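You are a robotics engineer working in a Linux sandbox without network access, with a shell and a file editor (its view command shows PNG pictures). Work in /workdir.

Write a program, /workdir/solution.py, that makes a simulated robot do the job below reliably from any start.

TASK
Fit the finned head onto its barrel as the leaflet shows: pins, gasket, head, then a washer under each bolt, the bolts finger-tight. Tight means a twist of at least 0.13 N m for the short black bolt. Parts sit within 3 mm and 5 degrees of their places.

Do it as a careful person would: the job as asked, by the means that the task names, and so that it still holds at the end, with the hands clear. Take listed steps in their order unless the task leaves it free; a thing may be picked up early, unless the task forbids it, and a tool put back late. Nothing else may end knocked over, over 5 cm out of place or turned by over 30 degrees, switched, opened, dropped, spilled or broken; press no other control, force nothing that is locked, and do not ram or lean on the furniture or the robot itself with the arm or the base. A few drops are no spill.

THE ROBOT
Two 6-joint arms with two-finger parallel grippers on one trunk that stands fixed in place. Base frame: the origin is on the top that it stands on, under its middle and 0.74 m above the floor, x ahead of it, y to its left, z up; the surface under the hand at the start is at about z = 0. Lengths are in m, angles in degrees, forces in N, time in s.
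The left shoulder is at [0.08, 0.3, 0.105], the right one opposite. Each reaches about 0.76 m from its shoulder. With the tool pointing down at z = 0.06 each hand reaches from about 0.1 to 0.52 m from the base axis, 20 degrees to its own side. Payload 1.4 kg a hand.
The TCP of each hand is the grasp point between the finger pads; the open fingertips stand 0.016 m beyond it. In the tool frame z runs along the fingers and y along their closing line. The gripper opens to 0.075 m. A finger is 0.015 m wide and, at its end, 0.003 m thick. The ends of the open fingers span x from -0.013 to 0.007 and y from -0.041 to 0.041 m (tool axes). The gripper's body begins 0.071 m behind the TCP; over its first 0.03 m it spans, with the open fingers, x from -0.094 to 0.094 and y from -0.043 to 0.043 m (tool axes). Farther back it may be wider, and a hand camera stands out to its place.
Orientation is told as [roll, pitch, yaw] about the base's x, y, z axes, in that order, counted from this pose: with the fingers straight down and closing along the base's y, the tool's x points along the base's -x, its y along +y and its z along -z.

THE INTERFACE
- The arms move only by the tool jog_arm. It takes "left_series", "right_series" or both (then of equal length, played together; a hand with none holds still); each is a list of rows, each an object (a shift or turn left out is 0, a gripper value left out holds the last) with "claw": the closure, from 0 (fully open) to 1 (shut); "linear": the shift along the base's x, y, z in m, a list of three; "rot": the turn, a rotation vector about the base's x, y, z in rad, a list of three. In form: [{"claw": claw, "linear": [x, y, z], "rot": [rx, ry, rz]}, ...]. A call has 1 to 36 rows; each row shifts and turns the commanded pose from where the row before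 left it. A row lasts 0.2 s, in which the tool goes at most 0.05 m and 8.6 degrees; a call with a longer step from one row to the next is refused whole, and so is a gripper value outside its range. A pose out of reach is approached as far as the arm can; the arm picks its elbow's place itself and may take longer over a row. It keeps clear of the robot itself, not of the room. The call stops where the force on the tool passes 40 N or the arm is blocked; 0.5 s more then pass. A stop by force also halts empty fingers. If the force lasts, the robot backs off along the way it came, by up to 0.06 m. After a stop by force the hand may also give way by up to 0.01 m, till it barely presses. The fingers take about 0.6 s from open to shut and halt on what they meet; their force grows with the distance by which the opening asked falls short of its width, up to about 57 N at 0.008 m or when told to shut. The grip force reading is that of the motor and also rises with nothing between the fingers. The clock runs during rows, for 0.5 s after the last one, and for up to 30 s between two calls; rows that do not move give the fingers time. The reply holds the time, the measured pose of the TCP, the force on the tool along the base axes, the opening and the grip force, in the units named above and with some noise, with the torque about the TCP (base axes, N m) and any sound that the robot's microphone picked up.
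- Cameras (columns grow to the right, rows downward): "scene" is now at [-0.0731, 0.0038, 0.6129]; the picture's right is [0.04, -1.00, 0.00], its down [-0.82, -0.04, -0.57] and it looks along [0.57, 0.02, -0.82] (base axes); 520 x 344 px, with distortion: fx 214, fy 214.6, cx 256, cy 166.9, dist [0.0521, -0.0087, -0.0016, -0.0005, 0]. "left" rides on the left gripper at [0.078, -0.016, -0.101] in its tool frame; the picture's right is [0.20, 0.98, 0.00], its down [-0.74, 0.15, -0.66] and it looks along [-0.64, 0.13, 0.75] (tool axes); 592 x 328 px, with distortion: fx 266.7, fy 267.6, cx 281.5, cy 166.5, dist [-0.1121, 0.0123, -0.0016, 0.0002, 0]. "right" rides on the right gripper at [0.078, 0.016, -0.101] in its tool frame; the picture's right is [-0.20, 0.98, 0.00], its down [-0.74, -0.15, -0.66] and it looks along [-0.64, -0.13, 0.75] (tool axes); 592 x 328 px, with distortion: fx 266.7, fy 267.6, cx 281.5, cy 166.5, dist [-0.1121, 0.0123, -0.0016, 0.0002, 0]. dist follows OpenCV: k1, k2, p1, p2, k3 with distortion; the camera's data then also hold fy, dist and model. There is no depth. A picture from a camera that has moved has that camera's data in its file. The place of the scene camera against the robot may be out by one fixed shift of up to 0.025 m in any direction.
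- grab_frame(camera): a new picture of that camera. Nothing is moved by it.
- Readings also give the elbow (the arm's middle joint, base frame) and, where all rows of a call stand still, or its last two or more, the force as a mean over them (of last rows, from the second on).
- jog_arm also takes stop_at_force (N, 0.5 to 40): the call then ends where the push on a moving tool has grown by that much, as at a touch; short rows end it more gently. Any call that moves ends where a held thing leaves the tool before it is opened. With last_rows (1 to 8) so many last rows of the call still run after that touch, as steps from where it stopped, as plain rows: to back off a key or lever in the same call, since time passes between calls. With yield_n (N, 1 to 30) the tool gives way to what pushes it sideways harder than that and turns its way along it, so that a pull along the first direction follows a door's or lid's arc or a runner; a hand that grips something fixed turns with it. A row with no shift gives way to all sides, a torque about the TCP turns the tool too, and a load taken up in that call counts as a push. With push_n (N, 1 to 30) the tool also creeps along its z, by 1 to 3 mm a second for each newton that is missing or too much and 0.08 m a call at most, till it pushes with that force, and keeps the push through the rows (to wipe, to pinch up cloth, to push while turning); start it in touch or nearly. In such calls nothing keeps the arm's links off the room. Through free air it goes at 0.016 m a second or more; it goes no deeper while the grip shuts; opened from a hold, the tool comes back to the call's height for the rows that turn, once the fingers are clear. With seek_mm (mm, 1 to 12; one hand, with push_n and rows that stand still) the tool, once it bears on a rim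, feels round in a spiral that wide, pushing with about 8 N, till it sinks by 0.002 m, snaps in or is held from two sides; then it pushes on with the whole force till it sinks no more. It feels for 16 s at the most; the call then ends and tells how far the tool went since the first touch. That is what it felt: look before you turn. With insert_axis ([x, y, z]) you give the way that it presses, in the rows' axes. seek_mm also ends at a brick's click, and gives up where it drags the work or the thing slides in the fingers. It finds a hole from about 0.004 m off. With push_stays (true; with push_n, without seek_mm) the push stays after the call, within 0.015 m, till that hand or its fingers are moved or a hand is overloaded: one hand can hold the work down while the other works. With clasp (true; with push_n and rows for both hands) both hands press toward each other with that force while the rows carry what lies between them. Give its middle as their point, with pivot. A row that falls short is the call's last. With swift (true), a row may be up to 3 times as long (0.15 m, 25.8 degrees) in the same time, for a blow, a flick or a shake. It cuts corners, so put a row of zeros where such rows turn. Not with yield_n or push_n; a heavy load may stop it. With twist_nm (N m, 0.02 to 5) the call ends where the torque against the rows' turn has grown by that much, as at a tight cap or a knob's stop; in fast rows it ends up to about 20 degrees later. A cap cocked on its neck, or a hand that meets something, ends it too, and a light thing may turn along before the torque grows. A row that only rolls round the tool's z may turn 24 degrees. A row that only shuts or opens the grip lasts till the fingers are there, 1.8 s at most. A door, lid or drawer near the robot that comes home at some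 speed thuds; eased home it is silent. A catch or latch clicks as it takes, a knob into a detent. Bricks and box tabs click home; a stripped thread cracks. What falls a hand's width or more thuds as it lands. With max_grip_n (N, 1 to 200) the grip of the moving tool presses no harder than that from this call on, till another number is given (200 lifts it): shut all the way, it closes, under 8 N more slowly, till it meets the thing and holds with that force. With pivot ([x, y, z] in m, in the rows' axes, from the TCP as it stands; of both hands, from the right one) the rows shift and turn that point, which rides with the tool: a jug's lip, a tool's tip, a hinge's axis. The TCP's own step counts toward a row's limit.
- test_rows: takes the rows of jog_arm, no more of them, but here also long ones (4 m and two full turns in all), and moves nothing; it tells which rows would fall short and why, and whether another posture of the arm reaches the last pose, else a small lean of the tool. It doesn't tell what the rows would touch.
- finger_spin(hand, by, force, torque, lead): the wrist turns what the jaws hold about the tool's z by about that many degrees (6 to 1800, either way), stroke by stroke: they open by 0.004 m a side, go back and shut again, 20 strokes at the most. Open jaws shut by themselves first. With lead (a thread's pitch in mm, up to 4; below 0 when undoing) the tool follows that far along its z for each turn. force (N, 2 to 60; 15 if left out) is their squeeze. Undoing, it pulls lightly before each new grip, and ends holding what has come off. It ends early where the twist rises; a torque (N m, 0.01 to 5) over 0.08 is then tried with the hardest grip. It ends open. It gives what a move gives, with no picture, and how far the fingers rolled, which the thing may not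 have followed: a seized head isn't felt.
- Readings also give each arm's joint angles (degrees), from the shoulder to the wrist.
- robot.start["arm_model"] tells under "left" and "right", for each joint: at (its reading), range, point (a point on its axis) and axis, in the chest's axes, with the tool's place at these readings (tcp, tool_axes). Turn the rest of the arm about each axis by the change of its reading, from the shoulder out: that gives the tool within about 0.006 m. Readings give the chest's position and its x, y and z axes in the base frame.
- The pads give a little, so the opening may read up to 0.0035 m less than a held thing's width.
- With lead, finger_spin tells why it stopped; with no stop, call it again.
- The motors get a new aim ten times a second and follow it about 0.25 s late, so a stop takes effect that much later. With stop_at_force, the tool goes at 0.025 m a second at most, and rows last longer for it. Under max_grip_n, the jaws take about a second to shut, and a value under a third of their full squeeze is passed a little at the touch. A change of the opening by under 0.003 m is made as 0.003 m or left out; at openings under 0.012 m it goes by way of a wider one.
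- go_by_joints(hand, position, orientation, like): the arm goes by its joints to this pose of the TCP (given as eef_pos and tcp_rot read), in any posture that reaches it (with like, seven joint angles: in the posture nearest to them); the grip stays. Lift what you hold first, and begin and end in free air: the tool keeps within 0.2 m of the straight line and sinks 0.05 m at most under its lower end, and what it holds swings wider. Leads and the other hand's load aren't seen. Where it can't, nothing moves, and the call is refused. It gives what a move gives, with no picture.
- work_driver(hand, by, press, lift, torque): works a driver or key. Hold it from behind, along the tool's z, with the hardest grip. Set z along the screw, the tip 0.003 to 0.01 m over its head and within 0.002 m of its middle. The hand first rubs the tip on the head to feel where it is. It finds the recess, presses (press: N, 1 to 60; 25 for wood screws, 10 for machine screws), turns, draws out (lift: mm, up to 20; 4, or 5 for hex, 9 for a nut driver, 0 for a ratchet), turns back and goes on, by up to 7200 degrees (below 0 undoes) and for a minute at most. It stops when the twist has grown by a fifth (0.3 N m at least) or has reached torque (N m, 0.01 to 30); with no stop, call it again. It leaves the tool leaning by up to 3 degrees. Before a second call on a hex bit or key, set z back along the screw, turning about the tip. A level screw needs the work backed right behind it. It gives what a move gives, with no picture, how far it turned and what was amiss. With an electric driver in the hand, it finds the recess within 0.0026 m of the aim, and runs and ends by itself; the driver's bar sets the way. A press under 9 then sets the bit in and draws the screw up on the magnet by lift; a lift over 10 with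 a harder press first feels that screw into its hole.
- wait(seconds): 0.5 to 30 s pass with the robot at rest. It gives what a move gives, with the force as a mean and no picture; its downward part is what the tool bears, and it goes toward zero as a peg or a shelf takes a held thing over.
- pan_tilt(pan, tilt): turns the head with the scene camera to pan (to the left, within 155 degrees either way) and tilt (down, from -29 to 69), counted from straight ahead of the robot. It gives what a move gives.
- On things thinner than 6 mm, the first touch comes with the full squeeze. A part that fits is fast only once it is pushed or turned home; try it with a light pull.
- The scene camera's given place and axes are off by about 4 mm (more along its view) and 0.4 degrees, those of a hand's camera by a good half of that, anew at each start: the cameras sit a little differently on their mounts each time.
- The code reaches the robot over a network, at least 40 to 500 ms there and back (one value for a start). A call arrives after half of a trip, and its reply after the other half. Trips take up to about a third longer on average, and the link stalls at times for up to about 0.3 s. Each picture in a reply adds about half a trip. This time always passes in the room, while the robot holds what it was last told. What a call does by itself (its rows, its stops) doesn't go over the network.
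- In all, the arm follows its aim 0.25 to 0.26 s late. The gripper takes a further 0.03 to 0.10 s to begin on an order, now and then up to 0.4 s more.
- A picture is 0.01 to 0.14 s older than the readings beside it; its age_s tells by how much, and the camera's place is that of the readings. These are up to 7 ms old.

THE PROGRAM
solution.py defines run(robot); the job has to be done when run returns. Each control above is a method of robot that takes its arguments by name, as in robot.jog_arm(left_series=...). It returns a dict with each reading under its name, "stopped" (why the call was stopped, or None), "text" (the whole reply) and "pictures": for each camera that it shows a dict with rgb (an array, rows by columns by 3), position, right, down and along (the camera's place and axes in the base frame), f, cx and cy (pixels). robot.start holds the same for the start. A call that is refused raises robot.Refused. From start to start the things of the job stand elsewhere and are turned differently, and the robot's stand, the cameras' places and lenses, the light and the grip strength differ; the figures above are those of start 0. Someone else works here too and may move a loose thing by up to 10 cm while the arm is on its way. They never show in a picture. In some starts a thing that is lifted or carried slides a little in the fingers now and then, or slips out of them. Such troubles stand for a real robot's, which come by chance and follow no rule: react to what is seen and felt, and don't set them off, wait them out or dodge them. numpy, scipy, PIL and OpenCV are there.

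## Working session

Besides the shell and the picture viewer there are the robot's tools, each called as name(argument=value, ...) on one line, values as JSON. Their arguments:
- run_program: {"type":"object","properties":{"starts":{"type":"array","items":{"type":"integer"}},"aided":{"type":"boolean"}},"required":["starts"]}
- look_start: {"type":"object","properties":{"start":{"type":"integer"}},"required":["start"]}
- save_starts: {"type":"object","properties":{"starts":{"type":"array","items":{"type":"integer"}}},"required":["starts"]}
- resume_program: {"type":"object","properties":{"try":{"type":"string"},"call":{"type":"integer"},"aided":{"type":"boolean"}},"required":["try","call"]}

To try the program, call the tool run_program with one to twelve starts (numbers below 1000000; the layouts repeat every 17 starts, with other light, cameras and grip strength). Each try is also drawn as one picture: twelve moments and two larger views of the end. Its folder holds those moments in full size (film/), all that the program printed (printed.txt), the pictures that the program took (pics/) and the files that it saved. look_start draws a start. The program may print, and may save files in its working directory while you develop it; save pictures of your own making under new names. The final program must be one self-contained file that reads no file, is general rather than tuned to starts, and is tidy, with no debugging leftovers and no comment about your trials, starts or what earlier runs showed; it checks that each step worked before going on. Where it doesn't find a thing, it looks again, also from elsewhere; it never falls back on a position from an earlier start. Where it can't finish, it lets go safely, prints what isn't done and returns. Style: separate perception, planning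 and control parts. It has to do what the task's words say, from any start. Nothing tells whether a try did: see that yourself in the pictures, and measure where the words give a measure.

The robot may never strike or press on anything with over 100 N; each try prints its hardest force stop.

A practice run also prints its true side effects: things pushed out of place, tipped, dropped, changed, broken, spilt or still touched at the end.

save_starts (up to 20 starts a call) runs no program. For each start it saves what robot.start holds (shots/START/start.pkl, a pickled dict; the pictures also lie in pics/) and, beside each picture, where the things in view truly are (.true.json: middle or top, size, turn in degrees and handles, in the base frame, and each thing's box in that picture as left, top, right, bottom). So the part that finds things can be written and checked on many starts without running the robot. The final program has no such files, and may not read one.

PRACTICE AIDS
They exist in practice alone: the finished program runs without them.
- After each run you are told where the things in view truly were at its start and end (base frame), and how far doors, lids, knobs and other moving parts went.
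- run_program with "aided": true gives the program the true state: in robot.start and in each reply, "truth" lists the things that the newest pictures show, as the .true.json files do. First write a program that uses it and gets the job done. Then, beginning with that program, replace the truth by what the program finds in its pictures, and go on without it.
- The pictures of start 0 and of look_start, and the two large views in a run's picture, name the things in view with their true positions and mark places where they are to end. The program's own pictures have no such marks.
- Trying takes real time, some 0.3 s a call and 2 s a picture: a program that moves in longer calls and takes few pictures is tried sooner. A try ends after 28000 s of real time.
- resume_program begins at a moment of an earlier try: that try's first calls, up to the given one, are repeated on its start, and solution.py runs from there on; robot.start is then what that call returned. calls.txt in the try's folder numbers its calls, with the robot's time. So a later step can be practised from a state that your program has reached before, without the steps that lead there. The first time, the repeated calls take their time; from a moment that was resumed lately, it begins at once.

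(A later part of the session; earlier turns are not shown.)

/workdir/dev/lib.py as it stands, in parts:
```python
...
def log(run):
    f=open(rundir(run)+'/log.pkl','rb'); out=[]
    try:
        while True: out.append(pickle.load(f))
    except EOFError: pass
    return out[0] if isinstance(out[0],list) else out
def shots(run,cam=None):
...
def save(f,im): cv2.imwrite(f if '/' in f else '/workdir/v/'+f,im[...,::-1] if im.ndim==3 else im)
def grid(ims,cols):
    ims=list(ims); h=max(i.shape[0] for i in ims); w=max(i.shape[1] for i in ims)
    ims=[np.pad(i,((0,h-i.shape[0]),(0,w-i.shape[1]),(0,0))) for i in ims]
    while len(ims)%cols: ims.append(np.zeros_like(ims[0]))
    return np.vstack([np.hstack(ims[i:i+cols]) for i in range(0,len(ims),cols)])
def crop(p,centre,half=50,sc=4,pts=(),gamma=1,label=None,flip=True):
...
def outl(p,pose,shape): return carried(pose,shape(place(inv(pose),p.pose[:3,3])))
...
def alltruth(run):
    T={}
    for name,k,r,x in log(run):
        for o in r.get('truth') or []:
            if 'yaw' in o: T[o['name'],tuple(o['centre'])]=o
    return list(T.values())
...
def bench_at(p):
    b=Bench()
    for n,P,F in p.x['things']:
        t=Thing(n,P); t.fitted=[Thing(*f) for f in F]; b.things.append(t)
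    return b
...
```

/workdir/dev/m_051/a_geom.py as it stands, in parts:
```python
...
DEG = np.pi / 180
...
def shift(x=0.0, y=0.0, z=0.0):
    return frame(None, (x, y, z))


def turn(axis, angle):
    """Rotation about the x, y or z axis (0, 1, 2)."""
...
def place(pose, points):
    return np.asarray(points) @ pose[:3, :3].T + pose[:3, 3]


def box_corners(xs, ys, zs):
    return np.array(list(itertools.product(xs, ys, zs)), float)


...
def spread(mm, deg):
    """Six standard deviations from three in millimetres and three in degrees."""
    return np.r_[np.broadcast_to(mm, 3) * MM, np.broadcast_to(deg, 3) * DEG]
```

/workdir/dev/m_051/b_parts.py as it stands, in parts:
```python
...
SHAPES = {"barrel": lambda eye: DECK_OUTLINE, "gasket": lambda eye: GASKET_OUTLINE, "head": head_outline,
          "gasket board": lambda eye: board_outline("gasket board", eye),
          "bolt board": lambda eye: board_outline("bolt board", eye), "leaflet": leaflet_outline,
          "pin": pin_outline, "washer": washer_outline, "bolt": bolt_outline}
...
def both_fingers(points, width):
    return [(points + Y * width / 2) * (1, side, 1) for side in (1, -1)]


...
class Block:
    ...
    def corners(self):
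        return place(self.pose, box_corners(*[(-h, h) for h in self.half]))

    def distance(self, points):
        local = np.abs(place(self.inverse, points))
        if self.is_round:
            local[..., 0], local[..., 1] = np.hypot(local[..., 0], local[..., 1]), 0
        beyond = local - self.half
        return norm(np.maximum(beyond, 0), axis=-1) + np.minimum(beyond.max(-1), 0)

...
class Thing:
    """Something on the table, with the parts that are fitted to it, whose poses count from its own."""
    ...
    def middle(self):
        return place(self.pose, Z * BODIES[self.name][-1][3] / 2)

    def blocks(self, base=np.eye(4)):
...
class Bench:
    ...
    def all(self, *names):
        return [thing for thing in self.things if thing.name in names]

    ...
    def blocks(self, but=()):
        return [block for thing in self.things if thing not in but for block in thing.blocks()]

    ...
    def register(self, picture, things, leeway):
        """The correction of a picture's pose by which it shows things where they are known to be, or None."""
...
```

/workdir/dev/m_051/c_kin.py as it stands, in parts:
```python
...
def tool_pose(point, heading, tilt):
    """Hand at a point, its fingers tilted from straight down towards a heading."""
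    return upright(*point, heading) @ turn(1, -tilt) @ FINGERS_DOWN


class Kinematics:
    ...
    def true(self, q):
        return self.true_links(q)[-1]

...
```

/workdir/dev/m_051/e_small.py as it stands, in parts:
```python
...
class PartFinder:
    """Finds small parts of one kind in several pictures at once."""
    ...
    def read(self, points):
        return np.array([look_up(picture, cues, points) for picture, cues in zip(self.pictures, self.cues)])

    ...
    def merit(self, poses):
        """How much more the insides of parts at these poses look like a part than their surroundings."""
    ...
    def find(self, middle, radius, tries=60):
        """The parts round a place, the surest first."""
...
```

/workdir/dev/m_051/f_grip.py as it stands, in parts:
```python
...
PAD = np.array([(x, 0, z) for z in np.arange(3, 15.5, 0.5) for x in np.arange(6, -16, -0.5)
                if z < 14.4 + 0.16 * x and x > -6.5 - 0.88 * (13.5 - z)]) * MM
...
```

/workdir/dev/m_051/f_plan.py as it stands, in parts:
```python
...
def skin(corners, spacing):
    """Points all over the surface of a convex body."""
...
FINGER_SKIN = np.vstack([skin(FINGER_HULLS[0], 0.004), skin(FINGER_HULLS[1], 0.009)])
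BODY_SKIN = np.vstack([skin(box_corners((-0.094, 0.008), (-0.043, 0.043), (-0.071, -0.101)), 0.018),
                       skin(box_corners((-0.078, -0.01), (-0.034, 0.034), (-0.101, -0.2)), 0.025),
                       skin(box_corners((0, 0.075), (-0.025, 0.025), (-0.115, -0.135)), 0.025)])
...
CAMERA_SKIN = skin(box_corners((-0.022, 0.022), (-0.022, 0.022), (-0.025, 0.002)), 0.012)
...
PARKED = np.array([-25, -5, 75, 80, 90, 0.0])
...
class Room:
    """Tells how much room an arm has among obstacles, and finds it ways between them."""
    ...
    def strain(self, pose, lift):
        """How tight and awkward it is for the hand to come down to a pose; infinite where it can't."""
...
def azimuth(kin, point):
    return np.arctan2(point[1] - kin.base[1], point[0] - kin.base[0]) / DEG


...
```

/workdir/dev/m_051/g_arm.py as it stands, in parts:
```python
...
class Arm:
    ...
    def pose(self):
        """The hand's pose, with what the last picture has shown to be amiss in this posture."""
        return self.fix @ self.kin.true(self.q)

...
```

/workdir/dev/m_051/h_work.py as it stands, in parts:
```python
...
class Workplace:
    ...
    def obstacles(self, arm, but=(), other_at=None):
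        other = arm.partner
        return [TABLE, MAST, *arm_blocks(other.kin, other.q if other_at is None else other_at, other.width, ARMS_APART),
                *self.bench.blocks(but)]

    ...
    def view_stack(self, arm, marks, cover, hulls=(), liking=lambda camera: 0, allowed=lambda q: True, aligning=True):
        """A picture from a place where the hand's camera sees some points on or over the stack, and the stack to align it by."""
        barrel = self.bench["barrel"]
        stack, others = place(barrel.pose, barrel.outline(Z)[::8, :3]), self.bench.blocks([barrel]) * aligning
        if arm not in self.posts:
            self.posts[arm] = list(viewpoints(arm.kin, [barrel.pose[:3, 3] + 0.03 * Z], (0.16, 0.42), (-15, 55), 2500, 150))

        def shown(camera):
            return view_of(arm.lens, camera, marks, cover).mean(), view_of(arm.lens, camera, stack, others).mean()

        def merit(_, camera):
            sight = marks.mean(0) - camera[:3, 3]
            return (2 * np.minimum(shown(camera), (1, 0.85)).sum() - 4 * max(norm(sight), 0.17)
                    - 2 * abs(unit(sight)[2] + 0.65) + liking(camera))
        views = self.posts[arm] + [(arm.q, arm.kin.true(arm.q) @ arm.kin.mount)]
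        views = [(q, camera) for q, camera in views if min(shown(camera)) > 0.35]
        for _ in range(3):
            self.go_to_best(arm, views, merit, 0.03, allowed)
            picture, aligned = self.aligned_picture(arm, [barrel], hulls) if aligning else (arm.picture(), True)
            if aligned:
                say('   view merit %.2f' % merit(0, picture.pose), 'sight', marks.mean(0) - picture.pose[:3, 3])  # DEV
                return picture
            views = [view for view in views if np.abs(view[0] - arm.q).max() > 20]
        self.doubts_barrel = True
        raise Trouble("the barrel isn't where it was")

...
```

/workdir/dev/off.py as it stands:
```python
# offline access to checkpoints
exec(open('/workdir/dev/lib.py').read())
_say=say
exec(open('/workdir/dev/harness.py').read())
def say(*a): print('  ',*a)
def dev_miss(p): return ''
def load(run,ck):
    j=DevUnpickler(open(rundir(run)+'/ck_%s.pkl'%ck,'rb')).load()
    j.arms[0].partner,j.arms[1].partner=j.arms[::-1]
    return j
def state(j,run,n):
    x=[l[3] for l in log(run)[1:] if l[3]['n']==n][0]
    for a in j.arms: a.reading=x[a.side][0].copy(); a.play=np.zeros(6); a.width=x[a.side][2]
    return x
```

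```bash
cd /workdir/dev; cat > p6.py <<'E'
exec(open('off.py').read())
def say(*a): pass
def case(run,ck,at):
    j=load(run,ck); T=[o for o in alltruth(run) if o['name']=='short black bolt' and norm(np.array(o['centre'][:2])-at)<.008]
    part=[p for l in log(run)[1:] for p in l[3].get('things',[]) if p[0]=='bolt' and norm(Thing('bolt',p[1]).middle[:2]-at)<.01]
    part=Thing('bolt',part[0][1]) if part else [p for p in j.bench.all('bolt') if norm(p.middle[:2]-at)<.01][0]
    j.bench.things=[t for t in j.bench.things if t.name!='bolt']
    return j,part
def general(s,heading,lean,roll):
    # part frame: x down, z along the rod
    p=turn(2,heading)@turn(0,roll)@tool_pose((0,0,0),0,lean)
    return p
if __name__=='__main__':
  for run,ck,at in (('051_start132','s11',(.494,-.0036)),('051_start135','s11',(.4318,.1402))):
    j,part=case(run,ck,np.array(at)); ax=part.pose[:3,2]; yaw=np.degrees(np.arctan2(ax[1],ax[0]))
    print(run,'axis yaw %.0f'%yaw,'barrel',j.bench['barrel'].pose[:3,3],'leaflet',j.bench['leaflet'].pose[:3,3])
    for a in j.arms:
        room=Room(a.kin,j.obstacles(a,[],PARKED),.022); ok=[]
        for s in (.01,.02,.03):
            c=place(part.pose,s*Z)
            for h in range(0,360,15):
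                for lean in (-30,-15,0,15,30,45,60,70):
                    for roll in (-30,-15,0,15,30):
                        p=turn(2,yaw+h)@turn(0,roll)@tool_pose((0,0,0),0,lean); pad=place(p,PAD); low=pad[pad[:,2]<pad[:,2].min()+.008].mean(0)
                        p=shift(*c-low+Z*(.0015+.011*abs(np.sin(roll*DEG))-c[2]+(low[2]-pad[:,2].min())))@p
                        v=room.strain(p,.04)
                        if v<12: ok.append((v,s,h,lean,roll))
        ok.sort(); print(a.side,'azimuth %.0f'%azimuth(a.kin,part.middle),len(ok))
        for h in range(0,360,15):
            o=[x for x in ok if x[2]==h]
            if o: print('   h',h,' '.join('%.1f:s%d l%d r%d'%(v,s*1e3,l,r) for v,s,_,l,r in o[:5]))
E
OMP_NUM_THREADS=1 timeout 550 python3 p6.py
```

```text
051_start132 axis yaw -19 barrel [0.32 0.01 0.09] leaflet [0.62 0.03 0.  ]
left azimuth -35 99
   h 75 2.0:s20 l0 r-15 2.0:s30 l15 r-15 2.2:s30 l30 r-15 2.5:s30 l0 r-15 2.5:s20 l15 r-15
   h 90 1.7:s10 l-15 r-15 1.9:s30 l0 r-15 1.9:s20 l0 r-15 1.9:s10 l0 r-15 2.3:s20 l-15 r-15
   h 105 2.4:s10 l-30 r-15 2.8:s20 l-30 r-15 2.9:s10 l-30 r0 3.5:s30 l-30 r-30 3.7:s20 l-30 r-30
   h 255 2.6:s30 l15 r15 3.2:s20 l15 r15 4.0:s30 l0 r15
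   h 270 1.5:s10 l30 r0 1.8:s30 l0 r15 1.8:s20 l0 r15 1.9:s30 l15 r15 2.1:s20 l15 r15
   h 285 1.4:s10 l30 r0 1.4:s20 l30 r0 1.4:s30 l30 r0 1.7:s10 l0 r15 1.7:s20 l0 r15
   h 300 1.3:s10 l30 r0 1.3:s20 l30 r0 1.3:s30 l30 r0 1.8:s10 l15 r15 1.8:s20 l15 r15
   h 315 1.1:s10 l15 r0 1.2:s10 l30 r0 1.2:s20 l30 r0 1.2:s30 l30 r0 1.9:s30 l30 r15
   h 330 2.5:s10 l30 r-15 2.8:s20 l30 r-15 3.2:s30 l30 r-15 4.2:s10 l45 r-15 4.2:s10 l45 r-30
right azimuth 34 88
   h 60 1.7:s30 l30 r0 2.0:s20 l30 r15 2.0:s10 l30 r15 2.6:s30 l30 r15 3.2:s20 l30 r0
   h 75 1.2:s10 l30 r0 1.2:s20 l30 r0 1.2:s30 l30 r0 1.8:s30 l30 r-15 1.9:s10 l30 r15
   h 90 1.4:s10 l30 r0 1.7:s20 l30 r0 1.8:s10 l15 r-15 1.8:s20 l15 r-15 1.8:s30 l15 r-15
   h 105 1.6:s30 l30 r0 1.7:s20 l30 r0 1.8:s10 l30 r0 1.8:s10 l15 r-15 1.8:s20 l15 r-15
   h 120 1.5:s20 l30 r0 1.5:s10 l30 r0 1.7:s20 l0 r-15 1.7:s30 l0 r-15 1.8:s10 l0 r-15
   h 135 1.9:s30 l0 r-15 1.9:s30 l15 r-15 2.1:s20 l15 r-15 2.4:s10 l30 r-15 3.2:s20 l30 r-15
   h 150 3.8:s20 l15 r-15 4.7:s30 l0 r-15
   h 300 1.7:s10 l-15 r0 1.9:s20 l-15 r15 2.0:s10 l-15 r15 2.0:s30 l-15 r15 2.5:s30 l0 r15
   h 315 1.9:s20 l0 r15 1.9:s30 l0 r15 1.9:s10 l0 r15 2.1:s30 l15 r15 2.2:s20 l15 r15
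   h 330 2.4:s20 l0 r15 2.7:s10 l0 r15 3.4:s30 l15 r15
051_start135 axis yaw -152 barrel [0.33 0.1  0.09] leaflet [0.62 0.06 0.  ]
left azimuth -23 139
   h 30 2.7:s10 l30 r0
   h 45 1.7:s10 l30 r0 2.7:s10 l15 r0 2.7:s20 l30 r0
   h 60 1.4:s10 l30 r0 1.7:s10 l15 r0 1.8:s20 l30 r0 1.9:s30 l15 r-15 2.0:s20 l15 r-15
   h 75 1.1:s10 l-15 r0 1.4:s10 l30 r0 1.4:s10 l15 r0 1.5:s10 l0 r0 1.8:s20 l-15 r0
   h 90 1.1:s10 l0 r0 1.6:s10 l15 r0 1.7:s30 l0 r-15 1.8:s10 l30 r0 1.9:s20 l15 r-15
   h 105 1.1:s10 l0 r0 1.7:s30 l0 r-15 1.8:s20 l15 r-15 1.8:s10 l15 r-15 1.9:s10 l15 r0
   h 120 1.5:s10 l15 r0 1.8:s30 l0 r-15 1.8:s10 l15 r-15 1.8:s20 l15 r-15 2.5:s20 l0 r-15
   h 135 2.6:s20 l15 r-30 2.6:s10 l15 r-30 2.7:s30 l15 r-30 2.8:s10 l30 r-30 3.2:s30 l0 r-30
   h 150 3.5:s20 l0 r-30 3.7:s10 l0 r-30
   h 195 5.5:s30 l-30 r-30
   h 210 1.1:s20 l-15 r0 1.5:s30 l-15 r0 1.7:s10 l-15 r0 2.2:s10 l0 r0 3.2:s30 l-30 r-15
   h 225 1.1:s10 l-15 r0 1.1:s20 l-15 r0 1.2:s10 l0 r0 1.2:s30 l-30 r0 1.4:s20 l-30 r0
   h 240 1.1:s10 l-15 r0 1.3:s10 l0 r0 1.3:s10 l-30 r0 1.4:s20 l-30 r0 1.5:s20 l-15 r0
   h 255 1.9:s10 l-30 r0 2.1:s10 l-15 r15 2.2:s20 l-15 r15 2.3:s30 l-15 r15 2.4:s20 l-30 r0
right azimuth 50 2
   h 90 3.6:s20 l-30 r15 4.0:s10 l-30 r15
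```

```bash
cd /workdir/dev; grep -vE "^   at \[|register|view merit" ../runs/051_start131/out.txt | sed -n '/===== 7 washer/,$p' | cut -c1-170 | head -40; echo;  grep -vE "^   at \[|register|view merit" ../runs/051_start130/out.txt | sed -n '/===== 1 pin/,$p' | cut -c1-190 | head -50
```

```text
[440 1003s c122] ===== 7 washer 3
[440 1003s c126] PLAN washer right cost 6.3  at [428.19 -32.87  15.96] tilt 32 -> 32
[442 1015s c127]    confirm 0.80 [ 0.37 -0.63 -0.03] {vs true [-0.6 -0.1 -0. ] tilt 0}
[444 1018s c127]    confirm 0.95 [ 0.03  0.03 -0.05] {vs true [-0.6 -0.  -0.1] tilt 0}
[446 1022s c127]    at grip [-2.44  0.69 11.52  1.63  1.13 -0.4 ] F [ 1.7 -2.9  4.7]
trying again, because the hand doesn't get to the washer
[449 1029s c131] PLAN washer right cost 7.2  at [428.58 -33.45  15.89] tilt 32 -> 32
[452 1042s c132]    confirm 0.78 [-0.67 -1.33 -0.  ] {vs true [-1.2 -1.4 -0.1] tilt 0}
[454 1046s c132]    confirm 0.70 [-0.14  0.05  0.14] {vs true [-1.4 -1.3  0.1] tilt 0}
[456 1050s c132]    at grip [ 0.75  1.39 11.08  1.29 -0.11 -0.12] F [ 0.3 -0.6  2.5]
trying again, because the hand doesn't get to the washer
[459 1057s c135] PLAN washer right cost 7.4  at [427.78 -34.73  16.02] tilt 32 -> 32
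[462 1070s c136]    confirm 0.79 [-0.37 -0.47 -0.01] {vs true [-1.7 -1.8  0.1] tilt 0}
[464 1073s c136]    confirm 0.93 [-0.05  0.02 -0.08] {vs true [-1.8 -1.8 -0. ] tilt 0}
[467 1079s c136]    at grip [-1.76  1.44  9.62  1.34  1.02 -0.11] F [ 2.9 -1.6  5.1]
trying again, because the hand doesn't get to the washer
[470 1086s c140] PLAN washer right cost 8.0  at [427.35 -35.18  15.93] tilt 32 -> 32
[472 1092s c140]    confirm 0.78 [-0.16  0.62 -0.02] {vs true [-2.  -1.2 -0. ] tilt 0}
[474 1095s c140]    confirm 0.76 [-0.04 -0.   -0.21] {vs true [-2.  -1.2 -0.3] tilt 0}
[476 1099s c140]    at grip [ 0.58 -0.03 14.51  0.52 -0.61 -0.02] F [ 0.1 -1.9  2.9]
trying again, because the hand doesn't get to the washer
[479 1106s c144] PLAN washer right cost 9.0  at [427.13 -34.58  15.71] tilt 32 -> 32
[482 1120s c145]    confirm 0.79 [ 0.77 -0.21 -0.02] {vs true [-1.2 -1.4 -0.3] tilt 0}
[484 1123s c145]    confirm 0.67 [-0.12  0.01  0.08] {vs true [-1.4 -1.4 -0.2] tilt 0}
[486 1127s c145]    at grip [-0.5   1.96 10.46  1.54  0.56 -0.11] F [ 1.4 -2.7  4.3]
trying again, because the hand doesn't get to the washer
[489 1134s c150] PLAN washer right cost 9.8  at [427.79 -34.77  15.77] tilt 32 -> 32
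[492 1147s c150]    confirm 0.80 [ 0.28  0.31 -0.03] {vs true [-1.1 -1.  -0.2] tilt 0}
[494 1150s c150]    confirm 0.86 [ 0.04 -0.1  -0.25] {vs true [-1.  -1.2 -0.5] tilt 0}
[495 1153s c150]    at grip [-0.72  2.49 11.23  1.38  0.53 -0.24] F [ 1.3 -1.5  3.9]
trying again, because the hand doesn't get to the washer
[498 1160s c154] PLAN washer right cost 10.7  at [428.1  -34.56  15.49] tilt 32 -> 32
[501 1173s c155]    confirm 0.82 [-0.26  0.45 -0.01] {vs true [-1.3 -0.7 -0.5] tilt 0}
[503 1177s c155]    confirm 0.68 [0.   0.02 0.04] {vs true [-1.3 -0.7 -0.4] tilt 0}
[505 1181s c155]    at grip [-0.26  1.96 10.96  1.49  0.4  -0.09] F [ 3.7 -2.9  6.3]
trying again, because the hand doesn't get to the washer
[508 1188s c159] PLAN washer right cost 11.8  at [427.85 -34.09  15.52] tilt 32 -> 32
[511 1201s c159]    confirm 0.79 [ 0.05 -0.49 -0.01] {vs true [-1.2 -1.2 -0.5] tilt 0}
[513 1204s c160]    confirm 0.64 [ 0.06  0.06 -0.  ] {vs true [-1.2 -1.1 -0.5] tilt 0}
[516 1210s c160]    at grip [-2.14  3.73 10.94  2.02  1.27 -0.29] F [ 1.2 -1.9  5.2]

[133 289s c36] ===== 1 pin 1
[133 289s c37] PLAN pin left cost 1.6  at [310.67 269.66  29.8 ] tilt -46 -> 44
[135 298s c37]    confirm 0.48 [-1.4   0.37  0.13] {vs true [-0.7 -7.9  9.9] tilt 0}
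[137 300s c37]    confirm 0.51 [-1.68  0.67  0.06] {vs true [-1.3 -7.7  9.8] tilt 0}
[137 300s c37]    big step [ 2.33  3.65 -4.93  4.21  2.1  -4.61] [ 0.73 -1.99  0.05 -0.4   0.29 -6.72]
[141 308s c37]    at grip [ 0.16  0.56  0.02 -0.01  0.12  0.19] F [-0.4  0.  -0.4]
[142 310s c37]    gripped 0.0085
[148 327s c40]    slipped? support 0.18 -> 0.28 [-6.32  0.15  2.03  0.08 13.68 -0.  ]
[148 327s c40]    measure pin score 0.24 shown 0.48 [0.3  0.29 0.77 0.06 0.06 0.  ] {vs true [-5.5  6.3 -8.9] tilt 92}
[156 337s c40]    miss [ 0.14 -0.14 -0.33 -0.11  0.2   1.29] {vs true [-5.3  7.4 -8.2] tilt 92}
[157 340s c40]    lowered to -2.4 F [-1.1  0.9  1.6] [-0.81  1.12] 0.0085
[162 346s c40]    inspect pin score 0.52 shown 1.00 [ 0.87 -1.3   4.25  0.25  0.03  0.  ] {vs true [-4.3  6.  -0.8] tilt 90}
[162 346s c40]    darkness 0.54
[167 364s c43]    inspect pin score 0.41 shown 1.00 [ 0.33 -0.35 -0.91  0.13  0.1   0.  ] {vs true [-4.8  6.9 -5.9] tilt 90}
[167 364s c43]    darkness 0.57
trying again, because the pin isn't on its seat
[171 382s c47]    inspect pin score 0.43 shown 1.00 [ 0.   -0.26 -0.76  0.15  0.03 -0.  ] {vs true [-5.1  7.  -5.8] tilt 90}
[171 382s c47]    darkness 0.54
[247 581s c71]    candidate pin 0.67 [320.33 276.54  36.76]  {vs true [ 73.1 233.9 -53.3] tilt 0}
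[247 581s c71] PLAN pin left cost 0.4  at [320.33 276.54  36.76] tilt 15 -> 15
[249 586s c72]    confirm 0.09 [ 2.57 -0.95  0.12] {vs true [ 75.7 232.9 -53.1] tilt 0}
trying again, because a pin isn't where it was
[297 712s c88]    candidate pin 0.64 [279.51 618.79  11.92]  {vs true [ 32.3 576.1 -78.1] tilt 0}
[297 712s c89] PLAN pin left cost 0.6  at [279.51 618.79  11.92] tilt 25 -> 25
[299 719s c89]    confirm 0.07 [ 1.76 -0.39  0.04] {vs true [ 34.  575.7 -78.1] tilt 0}
trying again, because a pin isn't where it was
[381 914s c116]    candidate pin 0.63 [ 313.89 -333.51   19.81]  {vs true [ -18.3 -337.2  -75.2] tilt 90}
[381 914s c116]    candidate pin 0.63 [ 260.1  -352.44   18.79] L {vs true [ -72.1 -356.1  -76.2] tilt 90}
[381 914s c117] PLAN pin right cost 0.3  at [ 313.89 -333.51   19.81] tilt 15 -> 15
[383 919s c117]    confirm 0.19 [-0.9   1.73 -0.15] {vs true [ -19.2 -335.5  -75.4] tilt 90}
trying again, because a pin isn't where it was
[392 940s c121]    candidate pin 0.64 [ 261.85 -485.93    4.93] L {vs true [ -70.4 -489.6  -90.1] tilt 90}
[392 940s c121] PLAN pin right cost 2.6  at [ 261.85 -485.93    4.93] tilt -30 -> 60
[394 949s c122]    confirm 0.15 [-1.25 -0.54  0.05] {vs true [ -71.5 -490.1  -90. ] tilt 90}
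trying again, because a pin isn't where it was
[427 1032s c133]    candidate pin 0.63 [ 275.43 -388.95    5.02] L {vs true [ -56.8 -392.6  -90. ] tilt 90}
trying again, because no grip reaches the pin
[459 1117s c149]    candidate pin 0.62 [ 344.18 -203.51   13.64] L {vs true [  11.9 -207.2  -81.4] tilt 90}
[565 1394s c186]    candidate pin 0.62 [ 259.38 -309.16   19.97]  {vs true [ -72.9 -312.8  -75.1] tilt 90}
[582 1442s c191]    candidate pin 0.63 [368.62  -9.99  11.92]  {vs true [ 36.4 -13.7 -83.1] tilt 90}
[582 1442s c193] PLAN pin right cost 4.3  at [368.62  -9.99  11.92] tilt 25 -> 25
[585 1458s c193]    confirm 0.25 [-0.06  0.46  0.03] {vs true [ 36.3 -13.2 -83.1] tilt 90}
trying again, because a pin isn't where it was
[730 1851s c238]    candidate pin 0.63 [ 393.03 -348.55   13.01] L {vs true [  60.8 -352.2  -82. ] tilt 90}
trying again, because no grip reaches the pin
[754 1916s c250]    candidate pin 0.62 [ 260.6  -357.75   19.88]  {vs true [ -71.6 -361.4  -75.1] tilt 90}
[754 1916s c250]    candidate pin 0.60 [ 315.7  -290.55   18.69] L {vs true [ -16.5 -294.2  -76.3] tilt 90}
[819 2087s c273]    candidate pin 0.60 [303.52 266.65  36.65]  {vs true [ 56.3 224.  -53.4] tilt 0}
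[894 2274s c299]    candidate pin 0.61 [325.3  -49.43  25.91]  {vs true [ -6.9 -53.1 -69.1] tilt 90}
[930 2366s c310] GAVE UP a pin is nowhere to be found
```

```bash
cd /workdir/dev; rm -f ../v/a.png; cat > t6.py <<'E'
exec(open('off.py').read())
j=load('051_start131','s7'); a=j.arms[1]
for n in (447,457,468,477,496):
    x=state(j,'051_start131',n); P=a.kin.true(a.q); B=j.bench['barrel'].blocks()
    out=[]
    for nm,pts in (('fing',np.vstack(both_fingers(FINGER_SKIN,a.width))),('body',BODY_SKIN),('cam',place(a.kin.nominal_mount,CAMERA_SKIN))):
        D=np.array([b.distance(place(P,pts)) for b in B]); i,k=np.unravel_index(D.argmin(),D.shape); out.append('%s %.1f blk%d at %s'%(nm,D.min()*1e3,i,(pts[k]*1e3).round()))
    print(n,a.q,'w',a.width,' | '.join(out))
print(place(inv(P),np.vstack([b.corners() for b in B[4:7]]))*1e3) if 0 else 0
print([(t.name) for t in j.bench['barrel'].fitted])
S=[p for p in shots('051_start131') if p.n in (442,444,452,454)]
save('a.png',grid([p.rgb[::-1,::-1] for p in S],2))
E
python3 t6.py; ls ../runs/051_start131/film | tail -3
```

```text
447 [ 28.96  38.74  72.21  66.33  57.14 -79.46] w 0.0325 fing 3.4 blk6 at [-64.  16. -52.] | body 17.3 blk6 at [-68.   0. -71.] | cam 128.4 blk1 at [ 98.  -2. -84.]
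457 [ 28.94  39.1   71.43  66.36  58.04 -79.73] w 0.0325 fing 3.8 blk6 at [-64.  16. -52.] | body 17.2 blk6 at [-68.   0. -71.] | cam 130.3 blk1 at [ 98.  -2. -84.]
468 [ 28.83  39.53  71.17  67.06  57.42 -79.98] w 0.0325 fing 4.2 blk6 at [-64.  16. -52.] | body 16.0 blk6 at [-68.   0. -71.] | cam 129.2 blk1 at [ 98.  -2. -84.]
477 [ 29.17  38.18  72.13  66.06  58.64 -80.04] w 0.0325 fing 3.8 blk6 at [-64.  16. -52.] | body 20.0 blk6 at [-68.   0. -71.] | cam 131.9 blk1 at [ 98.  -2. -84.]
496 [ 28.93  38.84  72.04  65.85  57.46 -79.53] w 0.0325 fing 3.3 blk6 at [-64.  16. -52.] | body 17.1 blk6 at [-68.   0. -71.] | cam 128.7 blk1 at [ 98.  -2. -84.]
['pin', 'pin', 'gasket', 'head', 'washer', 'washer', 'washer']
09_886s.png
10_1042s.png
11_1210s.png
```

View /workdir/runs/051_start131/film.png

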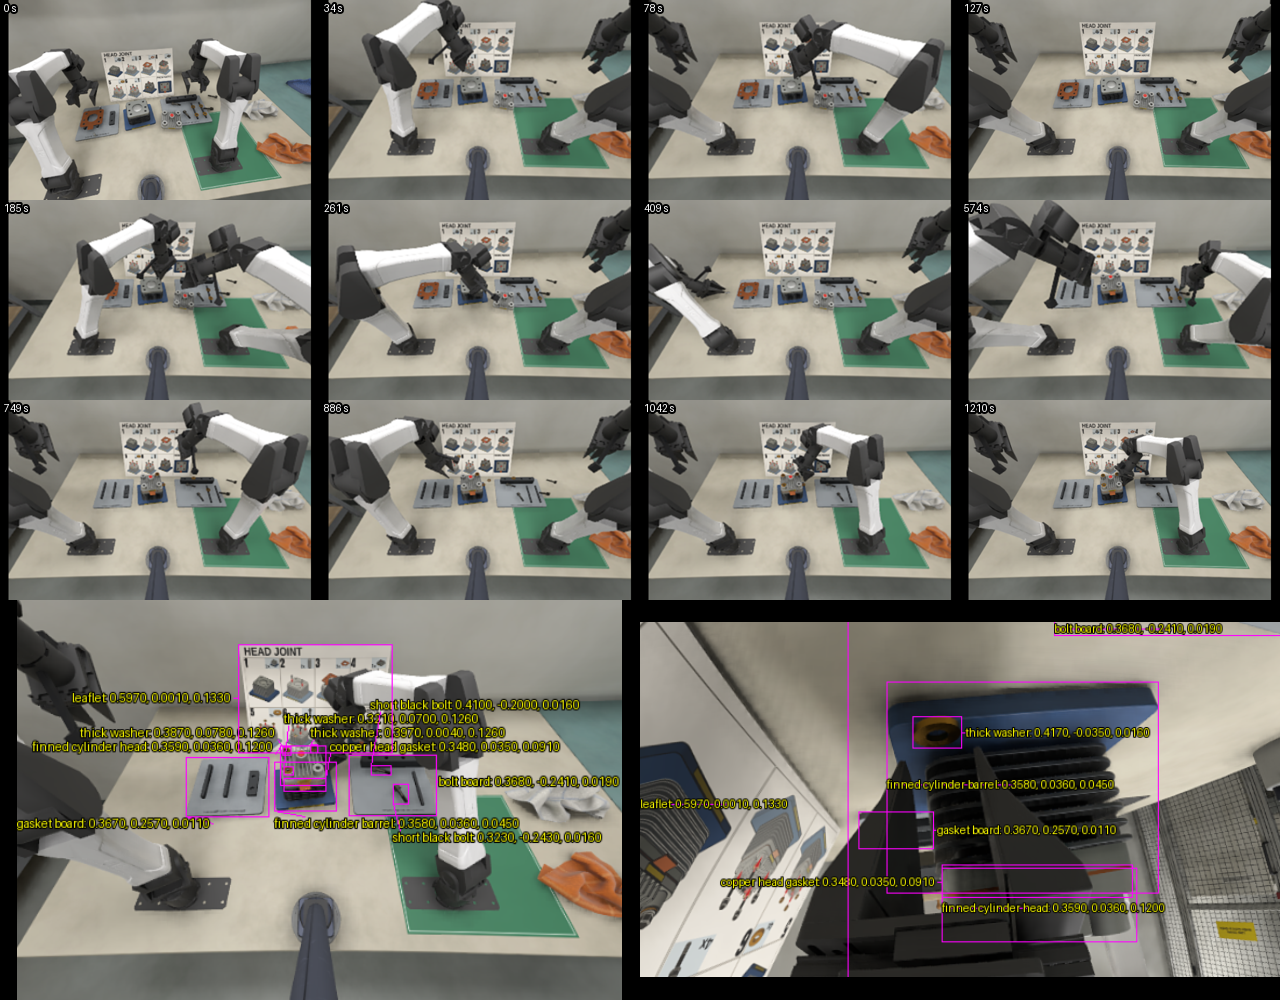

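```bash
cd /workdir/dev; for n in pin washer bolt; do echo $n; cat ../runs/04[5-9]_*/out.txt ../runs/05*/out.txt | grep "measure $n" | sed 's/.*score \([0-9.]*\).*/\1/' | sort -n | awk '{a[NR]=$1} END{print NR, a[1],a[2],a[3],a[4],a[5],a[6],a[8],a[10],a[15],a[20],a[30],a[int(NR/10)],a[int(NR/2)]}'; done; grep -E "measure (pin|bolt|washer) score 0\.[0-4]" ../runs/04[5-9]_*/out.txt ../runs/05*/out.txt | cut -c9-190 | head -30; rm -f ../v/a.png; cat > t5.py <<'E'
exec(open('off.py').read())
A={p.n:p for p in shots('051_start130')}
B=bench_at(A[167])['barrel'].pose; c=place(B,(-.043,-.008,.005))
ims=[crop(p,c,(60,45),3,gamma=1) for n,p in A.items() if 160<=n<=176 and p.cam!='scene']
save('a.png',grid(ims,4))
E
python3 t5.py; cat m/e_held.py
```

```text
pin
180 0.10 0.16 0.24 0.31 0.31 0.42 0.45 0.48 0.51 0.54 0.57 0.53 0.68
washer
608 0.61 0.64 0.65 0.65 0.65 0.65 0.67 0.67 0.69 0.70 0.71 0.74 0.83
bolt
577 0.49 0.51 0.54 0.56 0.56 0.57 0.58 0.59 0.59 0.60 0.63 0.68 0.78
047_start92/out.txt:[100 199s c25]    measure pin score 0.31 shown 0.36 [-0.27 -0.24 -0.42 -0.1   0.59 -0.02] {vs true [ 0.6 -0.5  0.7] tilt 1}
047_start92/out.txt:[429 826s c87]    measure bolt score 0.49 shown 0.69 [ 1.43  0.13  0.38  0.54 -0.32  0.  ] {vs true [ 0.4 -0.1 -2.4] tilt 0}
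048_start108/out.txt:[67 161s c22]    measure pin score 0.48 shown 0.37 [-0.12  0.08 -0.01  0.08  0.69  0.04] {vs true [ 0.3 -0.2 -0.1] tilt 0}
048_start111/out.txt:[185 532s c83]    measure pin score 0.45 shown 0.28 [0. 0. 0. 0. 0. 0.] {vs true [ 4.4 -3.2 -2.9] tilt 1}
048_start111/out.txt:[303 926s c95]    measure pin score 0.10 shown 0.30 [ 0.88 -0.02  0.97  0.04 -0.29 -0.02] {vs true [ 2.7 -2.1 -7.3] tilt 1}
048_start111/out.txt:[315 976s c96]    measure pin score 0.16 shown 0.30 [ 1.67  0.29  0.55  0.16 -0.91  0.03] {vs true [ 2.5 -2.2 -8.7] tilt 3}
049_start113/out.txt:[161 408s c54]    measure pin score 0.48 shown 0.56 [-2.02 -0.04  0.05 -0.02  1.74  0.01] {vs true [ 2.2 -1.5 -0.5] tilt 178}
051_start127/out.txt:[358 935s c133]    measure pin score 0.31 shown 0.51 [-0.22 -0.62  0.4  -0.18 -0.28 -0.07] {vs true [ 13.  -96.7  30.2] tilt 0}
051_start127/out.txt:[389 974s c134]    measure pin score 0.42 shown 0.46 [ 0.  0.  0. -0.  0.  0.] {vs true [ 19.  -85.5  37.9] tilt 0}
051_start127/out.txt:[399 988s c135]    measure pin score 0.45 shown 0.34 [ 0.  0.  0.  0. -0.  0.] {vs true [ 17.  -80.4  36.5] tilt 0}
051_start127/out.txt:[477 1164s c155]    measure pin score 0.48 shown 0.51 [ 0.17  0.56  0.23  0.55 -0.61  0.14] {vs true [-0.7 -0.7 -0.3] tilt 1}
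051_start130/out.txt:[148 327s c40]    measure pin score 0.24 shown 0.48 [0.3  0.29 0.77 0.06 0.06 0.  ] {vs true [-5.5  6.3 -8.9] tilt 92}


# ---------------------------------------------------------------- perception: parts in the hand and on the stack

PINCH = np.array([-0.001, 0, 0.009])
# How far off its seat a part may be: sideways and up in millimetres, tilted in degrees.
SEAT_SLACK = {"pin": (1.8, 2, 5), "gasket": (3, 2.8, 2.5), "head": (3, 2.4, 2), "washer": (2.7, 1.8, 5), "bolt": (2.5, 3, 5)}


def marks_of(name):
    """Points that a camera should see to tell where a part is."""
    return SHAPES[name](Z)[::8, :3] if name in FRONTS else CORES[name]


def fit_in_hand(pictures, hand, held, shape):
    """Fits a part that was gripped in a certain way; the fit's pose counts from the hand's."""
    def outline(eye):
        return carried(held, shape(place(inv(held), eye)))
    fit = track(pictures, hand, outline, spread((1.2, 0.8, 1.2), (1, 2, 1)), (4, 3, 3, 2, 2), pivot=PINCH)
    fit.pose = inv(hand) @ fit.pose @ held
    return fit


def fit_slipped(pictures, hand, held, shape):
    """Fits a part that may have slid down between the fingers, or swung about them."""
    down = unit(-hand[2, :3] * (1, 0, 1))
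    slips = [shift(*PINCH + down * slide) @ turn(1, swing) @ shift(*-PINCH)
             for slide in (-0.003, 0, 0.003, 0.006) for swing in (0, -6, 6, -13, 13, -22, 22)]
    return max((fit_in_hand(pictures, hand, slip @ held, shape) for slip in slips), key=lambda fit: fit.support)


def fit_on_stack(pictures, name, goal):
    """Fits a part at its seat or, if that is plainly better, beside or over it; what is sunk in the stack is left out."""
    sunk = {"pin": 0.014, "bolt": 0.04}.get(name, -1)

    def outline(eye):
        edges = SHAPES[name](eye)
        return edges[edges[:, 2] > sunk]
    if name == "washer":
        offsets, leeway = [(0, 0, 0), *ring(0, 0.003, 6), *ring(0, 0.006, 10)], spread((2, 2, 0.15), (0.5, 0.5, 0.01))
    else:
        offsets = Z * np.arange(0, 0.042 if name == "bolt" else 0.014, 0.003)[:, None]
        leeway = spread(1.5, (1, 1, 1 if name in FRONTS else 0.01))
    fits = [track(pictures, shift(*offset) @ goal, outline, leeway, (4, 3, 2, 2)) for offset in offsets]
    return max(fits, key=lambda fit: fit.support + 0.08 * is_seated(name, fit.pose, goal))


def find_on_stack(pictures, name, goal):
    """The pose of a part near its seat, or None. A bright pin hardly shows on the deck, but the dark hole is gone."""
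    fit = fit_on_stack(pictures, name, goal)
    say('   inspect', name, 'score %.2f shown %.2f' % (fit.score, fit.shown), gap(goal, fit.pose) / U6, dev_miss(Thing(name, fit.pose)))  # DEV
    if name == "pin":
        darkness = np.mean([hole_darkness(picture, place(goal, PIN_DEPTH * Z)) for picture in pictures])
        say('   darkness %.2f' % darkness)  # DEV
        return None if darkness > 0.5 else fit.pose if fit.score > 0.6 else goal
    if name == "washer":
        say('   brass', [round(brass_share(picture, fit.pose), 2) for picture in pictures])  # DEV
        return fit.pose if fit.score > 0.55 and max(brass_share(picture, fit.pose) for picture in pictures) > 0.5 else None
    name == "gasket" and say('   copper %.2f' % paint_share(pictures, name, fit.pose))  # DEV
    if name == "gasket" and paint_share(pictures, name, fit.pose) < 0.7:     # the bare deck has the same outline
        return None
    return fit.pose if fit.score > (0.4 if name == "bolt" else 0.5) else None


def is_seated(name, pose, goal):
    if pose is None:
        return False
    miss, (sideways, up, tilt) = gap(goal, pose) / spread(1, 1), SEAT_SLACK[name]
    return norm(miss[:2]) < sideways and abs(miss[2]) < up and norm(miss[3:5]) < tilt


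def stands_proud(pictures, goal):
    """Whether a bolt is seen higher than it should be."""
    pose = find_on_stack(pictures, "bolt", goal)
    return pose is not None and (pose - goal)[2, 3] > 0.003


def brass_share(picture, pose):
    """How much of a washer's top, or else of its near side, has the colour of brass."""
    side = ring(WASHER_THICKNESS / 2, 0.011, 16)
    side = side[side @ (place(inv(pose), picture.pose[:3, 3]) * (1, 1, 0)) > 0]
    brass = np.where(picture.hidden, np.nan, cue(picture, "washer"))
    return max(agreed(look_up(picture, brass, place(pose, face))) for face in (ring(WASHER_THICKNESS, 0.0083, 16), side))


def hole_darkness(picture, mouth):
    """By what share a small hole in the deck is darker than the deck round it."""
    inside, beside = (picture.sample(picture.pixels(mouth + ring(0, radius, 12)))[0].mean(1) for radius in (0.002, 0.009))
    return 1 - np.median(inside) / np.median(beside)
```

View /workdir/v/a.png

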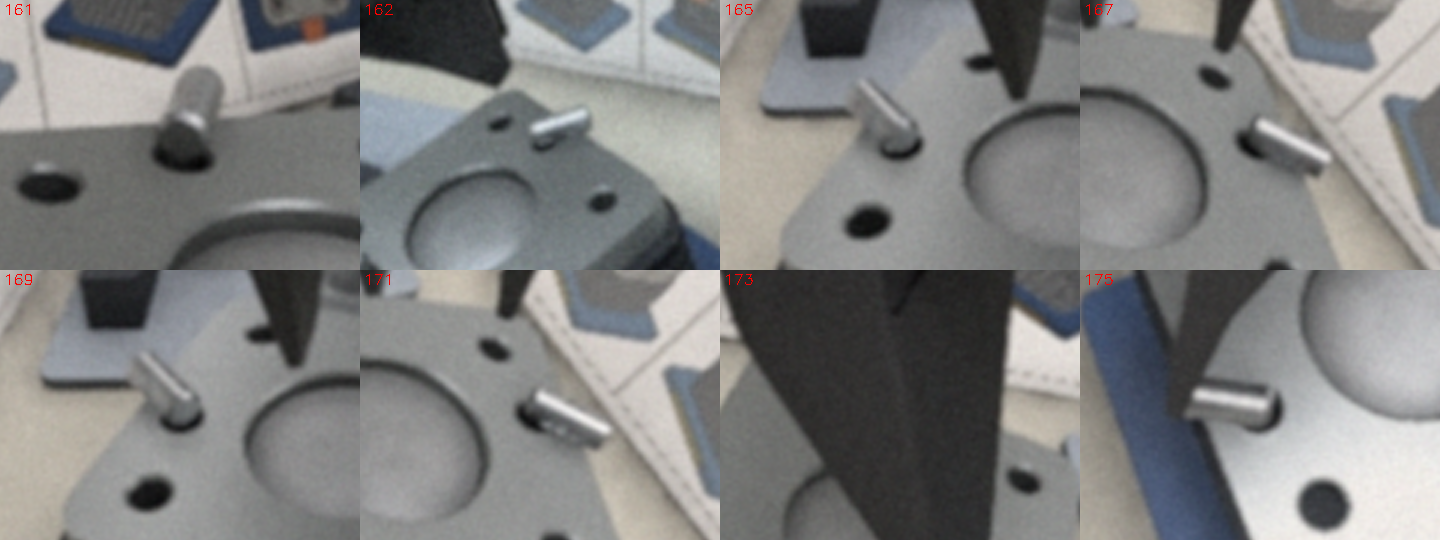

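```bash
cd /workdir/dev; rm -f ../v/a.png; cat > t5.py <<'E'
exec(open('off.py').read())
A={p.n:p for p in shots('051_start130')}
ims=[]
for ns in ((165,167),(169,171)):
    S=[A[n] for n in ns]; B=bench_at(S[-1]); B.things=[t for t in B.things if t.name!='pin']
    for p in S:
        c=B.register(p,[B['barrel']],spread(2,.4)); p.pose=p.pose if c is None else c@p.pose
    f=PartFinder('pin',S,B,True); F=f.find(B['barrel'].pose[:3,3],.065)
    for x in F[:4]: print(ns,'%.2f'%x.trust,'merit %.2f'%f.merit(x.pose[None])[0],place(inv(B['barrel'].pose),x.middle)*1e3,x.pose[:3,2])
    ims+=[crop(p,F[0].middle,(40,30),4,[outl(p,F[0].pose,SHAPES['pin'])]) for p in S]
save('a.png',grid(ims,4))
E
python3 t5.py; grep -n "def agreed" -A12 m/*.py; grep -n "class Fit" -A25 m/d_vision.py
```

```text
(165, 167) 0.61 merit 0.69 [43.84 -4.28 16.21] [ 0.52  0.85 -0.  ]
(165, 167) 0.53 merit 0.41 [-49.25  -7.68   5.17] [-0.73  0.68  0.01]
(165, 167) 0.43 merit 0.42 [ 47.01 -21.21   5.56] [-0.1   0.99 -0.  ]
(165, 167) 0.36 merit 0.26 [-15.37  53.62  11.8 ] [-0.  0.  1.]
(169, 171) 0.57 merit 0.42 [-56.19  -9.55   4.93] [-0.85  0.34  0.4 ]
(169, 171) 0.49 merit 0.45 [43.82 -3.5  17.21] [0.55 0.83 0.02]
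(169, 171) 0.38 merit 0.42 [35.93 -9.89  4.95] [-0.76  0.65  0.  ]
(169, 171) 0.36 merit 0.42 [-31.09  18.15  12.01] [0. 0. 1.]
m/d_vision.py:74:def agreed(values):
m/d_vision.py-75-    """The mean of the values that tell something, which counts for less if they are few."""
m/d_vision.py-76-    return np.nansum(values, 0) / (np.isfinite(values).sum(0) + 0.4)
m/d_vision.py-77-
m/d_vision.py-78-
m/d_vision.py-79-# An outline is an array of edge samples: place, direction, and whether the side to the left of
m/d_vision.py-80-# that direction is darker (-1), brighter (1) or either (0).
m/d_vision.py-81-
m/d_vision.py-82-def arc(x, y, z, radius, count, shade=0, start=0.0, sweep=360.0):
m/d_vision.py-83-    a = (start + (np.arange(count) + 0.5) * sweep / count) * DEG
m/d_vision.py-84-    zero = np.zeros(count)
m/d_vision.py-85-    return np.c_[x + radius * np.cos(a), y + radius * np.sin(a), zero + z, -np.sin(a), np.cos(a), zero, zero + shade]
m/d_vision.py-86-
174:class Fit:
175-    """A pose fitted to edges, the share of the visible outline that agrees, and its sharpness."""
176-
177-    def __init__(self, pose, agree, shown, information):
178-        self.pose, self.information = pose, information
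179-        self.score, self.shown = agree.sum() / (shown.sum() + 5), shown.mean()
180-        self.support = agree.sum() / (shown.sum() + 30)
181-
182-
183-def track(pictures, pose, shape, leeway, reaches=(6, 5, 4, 3, 2, 2), centre=None, pivot=(0, 0, 0)):
184-    """Draws a shape onto the edges in the pictures, within a leeway along its own axes and about a pivot.
185-
186-    A shape is a function that gives the outline seen from a point in the thing's own frame.
187-    """
188-    centre = pose if centre is None else centre
189-    stiff = adjoint(inv(shift(*pivot))) / leeway[:, None]
190-    firmness = stiff.T @ stiff
191-    for reach in reaches:
192-        found = []
193-        for picture in pictures:
194-            outline = shape(place(inv(pose), picture.pose[:3, 3]))
195-            found.append((picture, outline[:, :3], *nearest_edges(picture, inv(picture.pose) @ pose, outline, reach)))
196-        weight = np.concatenate([f[4] for f in found])
197-        for _ in range(2):
198-            misses, slopes = zip(*[edge_misses(f[0], pose, *f[1:4]) for f in found])
199-            misses, slopes = np.concatenate(misses), np.vstack(slopes)
```

View /workdir/v/a.png

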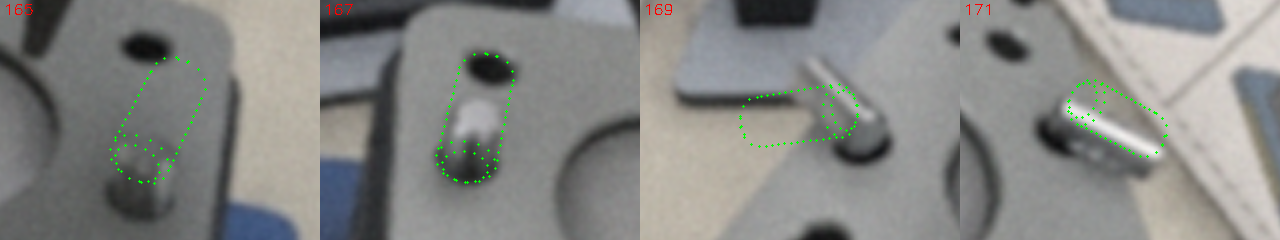

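```bash
cd /workdir/dev; cat >> t6.py <<'E'
rail=skin(box_corners((-0.05,0.008),(-.055,.055),(-.061,-.075)),.005)
for n in (447,457,468):
    x=state(j,'051_start131',n); P=a.kin.true(a.q)
    D=np.array([b.distance(place(P,rail)) for b in B]); i,k=np.unravel_index(D.argmin(),D.shape); print('rail %.1f'%(D.min()*1e3),i,rail[k]*1e3)
    top=np.vstack([place(j.bench['barrel'].pose,skin(box_corners((-.056,.056),(-.052,.052),(.002,.034)),.004))]); L=place(inv(P),top)*1e3
    L=L[(abs(L[:,1])<60)&(L[:,2]>-75)]; 
    for z0 in range(-75,-30,8): 
        m=L[(L[:,2]>=z0)&(L[:,2]<z0+8)]
        if len(m): print('   z',z0,m[m[:,0].argmax()])
E
python3 t6.py | tail -22
```

```text
447 [ 28.96  38.74  72.21  66.33  57.14 -79.46] w 0.0325 fing 3.4 blk6 at [-64.  16. -52.] | body 17.3 blk6 at [-68.   0. -71.] | cam 128.4 blk1 at [ 98.  -2. -84.]
457 [ 28.94  39.1   71.43  66.36  58.04 -79.73] w 0.0325 fing 3.8 blk6 at [-64.  16. -52.] | body 17.2 blk6 at [-68.   0. -71.] | cam 130.3 blk1 at [ 98.  -2. -84.]
468 [ 28.83  39.53  71.17  67.06  57.42 -79.98] w 0.0325 fing 4.2 blk6 at [-64.  16. -52.] | body 16.0 blk6 at [-68.   0. -71.] | cam 129.2 blk1 at [ 98.  -2. -84.]
477 [ 29.17  38.18  72.13  66.06  58.64 -80.04] w 0.0325 fing 3.8 blk6 at [-64.  16. -52.] | body 20.0 blk6 at [-68.   0. -71.] | cam 131.9 blk1 at [ 98.  -2. -84.]
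496 [ 28.93  38.84  72.04  65.85  57.46 -79.53] w 0.0325 fing 3.3 blk6 at [-64.  16. -52.] | body 17.1 blk6 at [-68.   0. -71.] | cam 128.7 blk1 at [ 98.  -2. -84.]
['pin', 'pin', 'gasket', 'head', 'washer', 'washer', 'washer']
rail 16.9 6 [-47.68  -6.6  -61.  ]
   z -59 [-61.32  -8.35 -51.19]
   z -51 [-56.3   -8.48 -43.55]
   z -43 [-51.27  -8.62 -35.92]
   z -35 [-46.24  -8.75 -28.28]
rail 17.8 6 [-47.68  -6.6  -61.  ]
   z -59 [-62.42  -5.53 -51.06]
   z -51 [-57.34  -5.56 -43.09]
   z -43 [-52.42  -5.59 -35.39]
   z -35 [-47.5   -5.62 -27.68]
rail 17.9 6 [-47.68  -6.6  -61.  ]
   z -59 [-63.21  -6.39 -52.  ]
   z -51 [-58.22  -6.55 -44.34]
   z -43 [-53.24  -6.7  -36.68]
   z -35 [-48.25  -6.86 -29.01]
```

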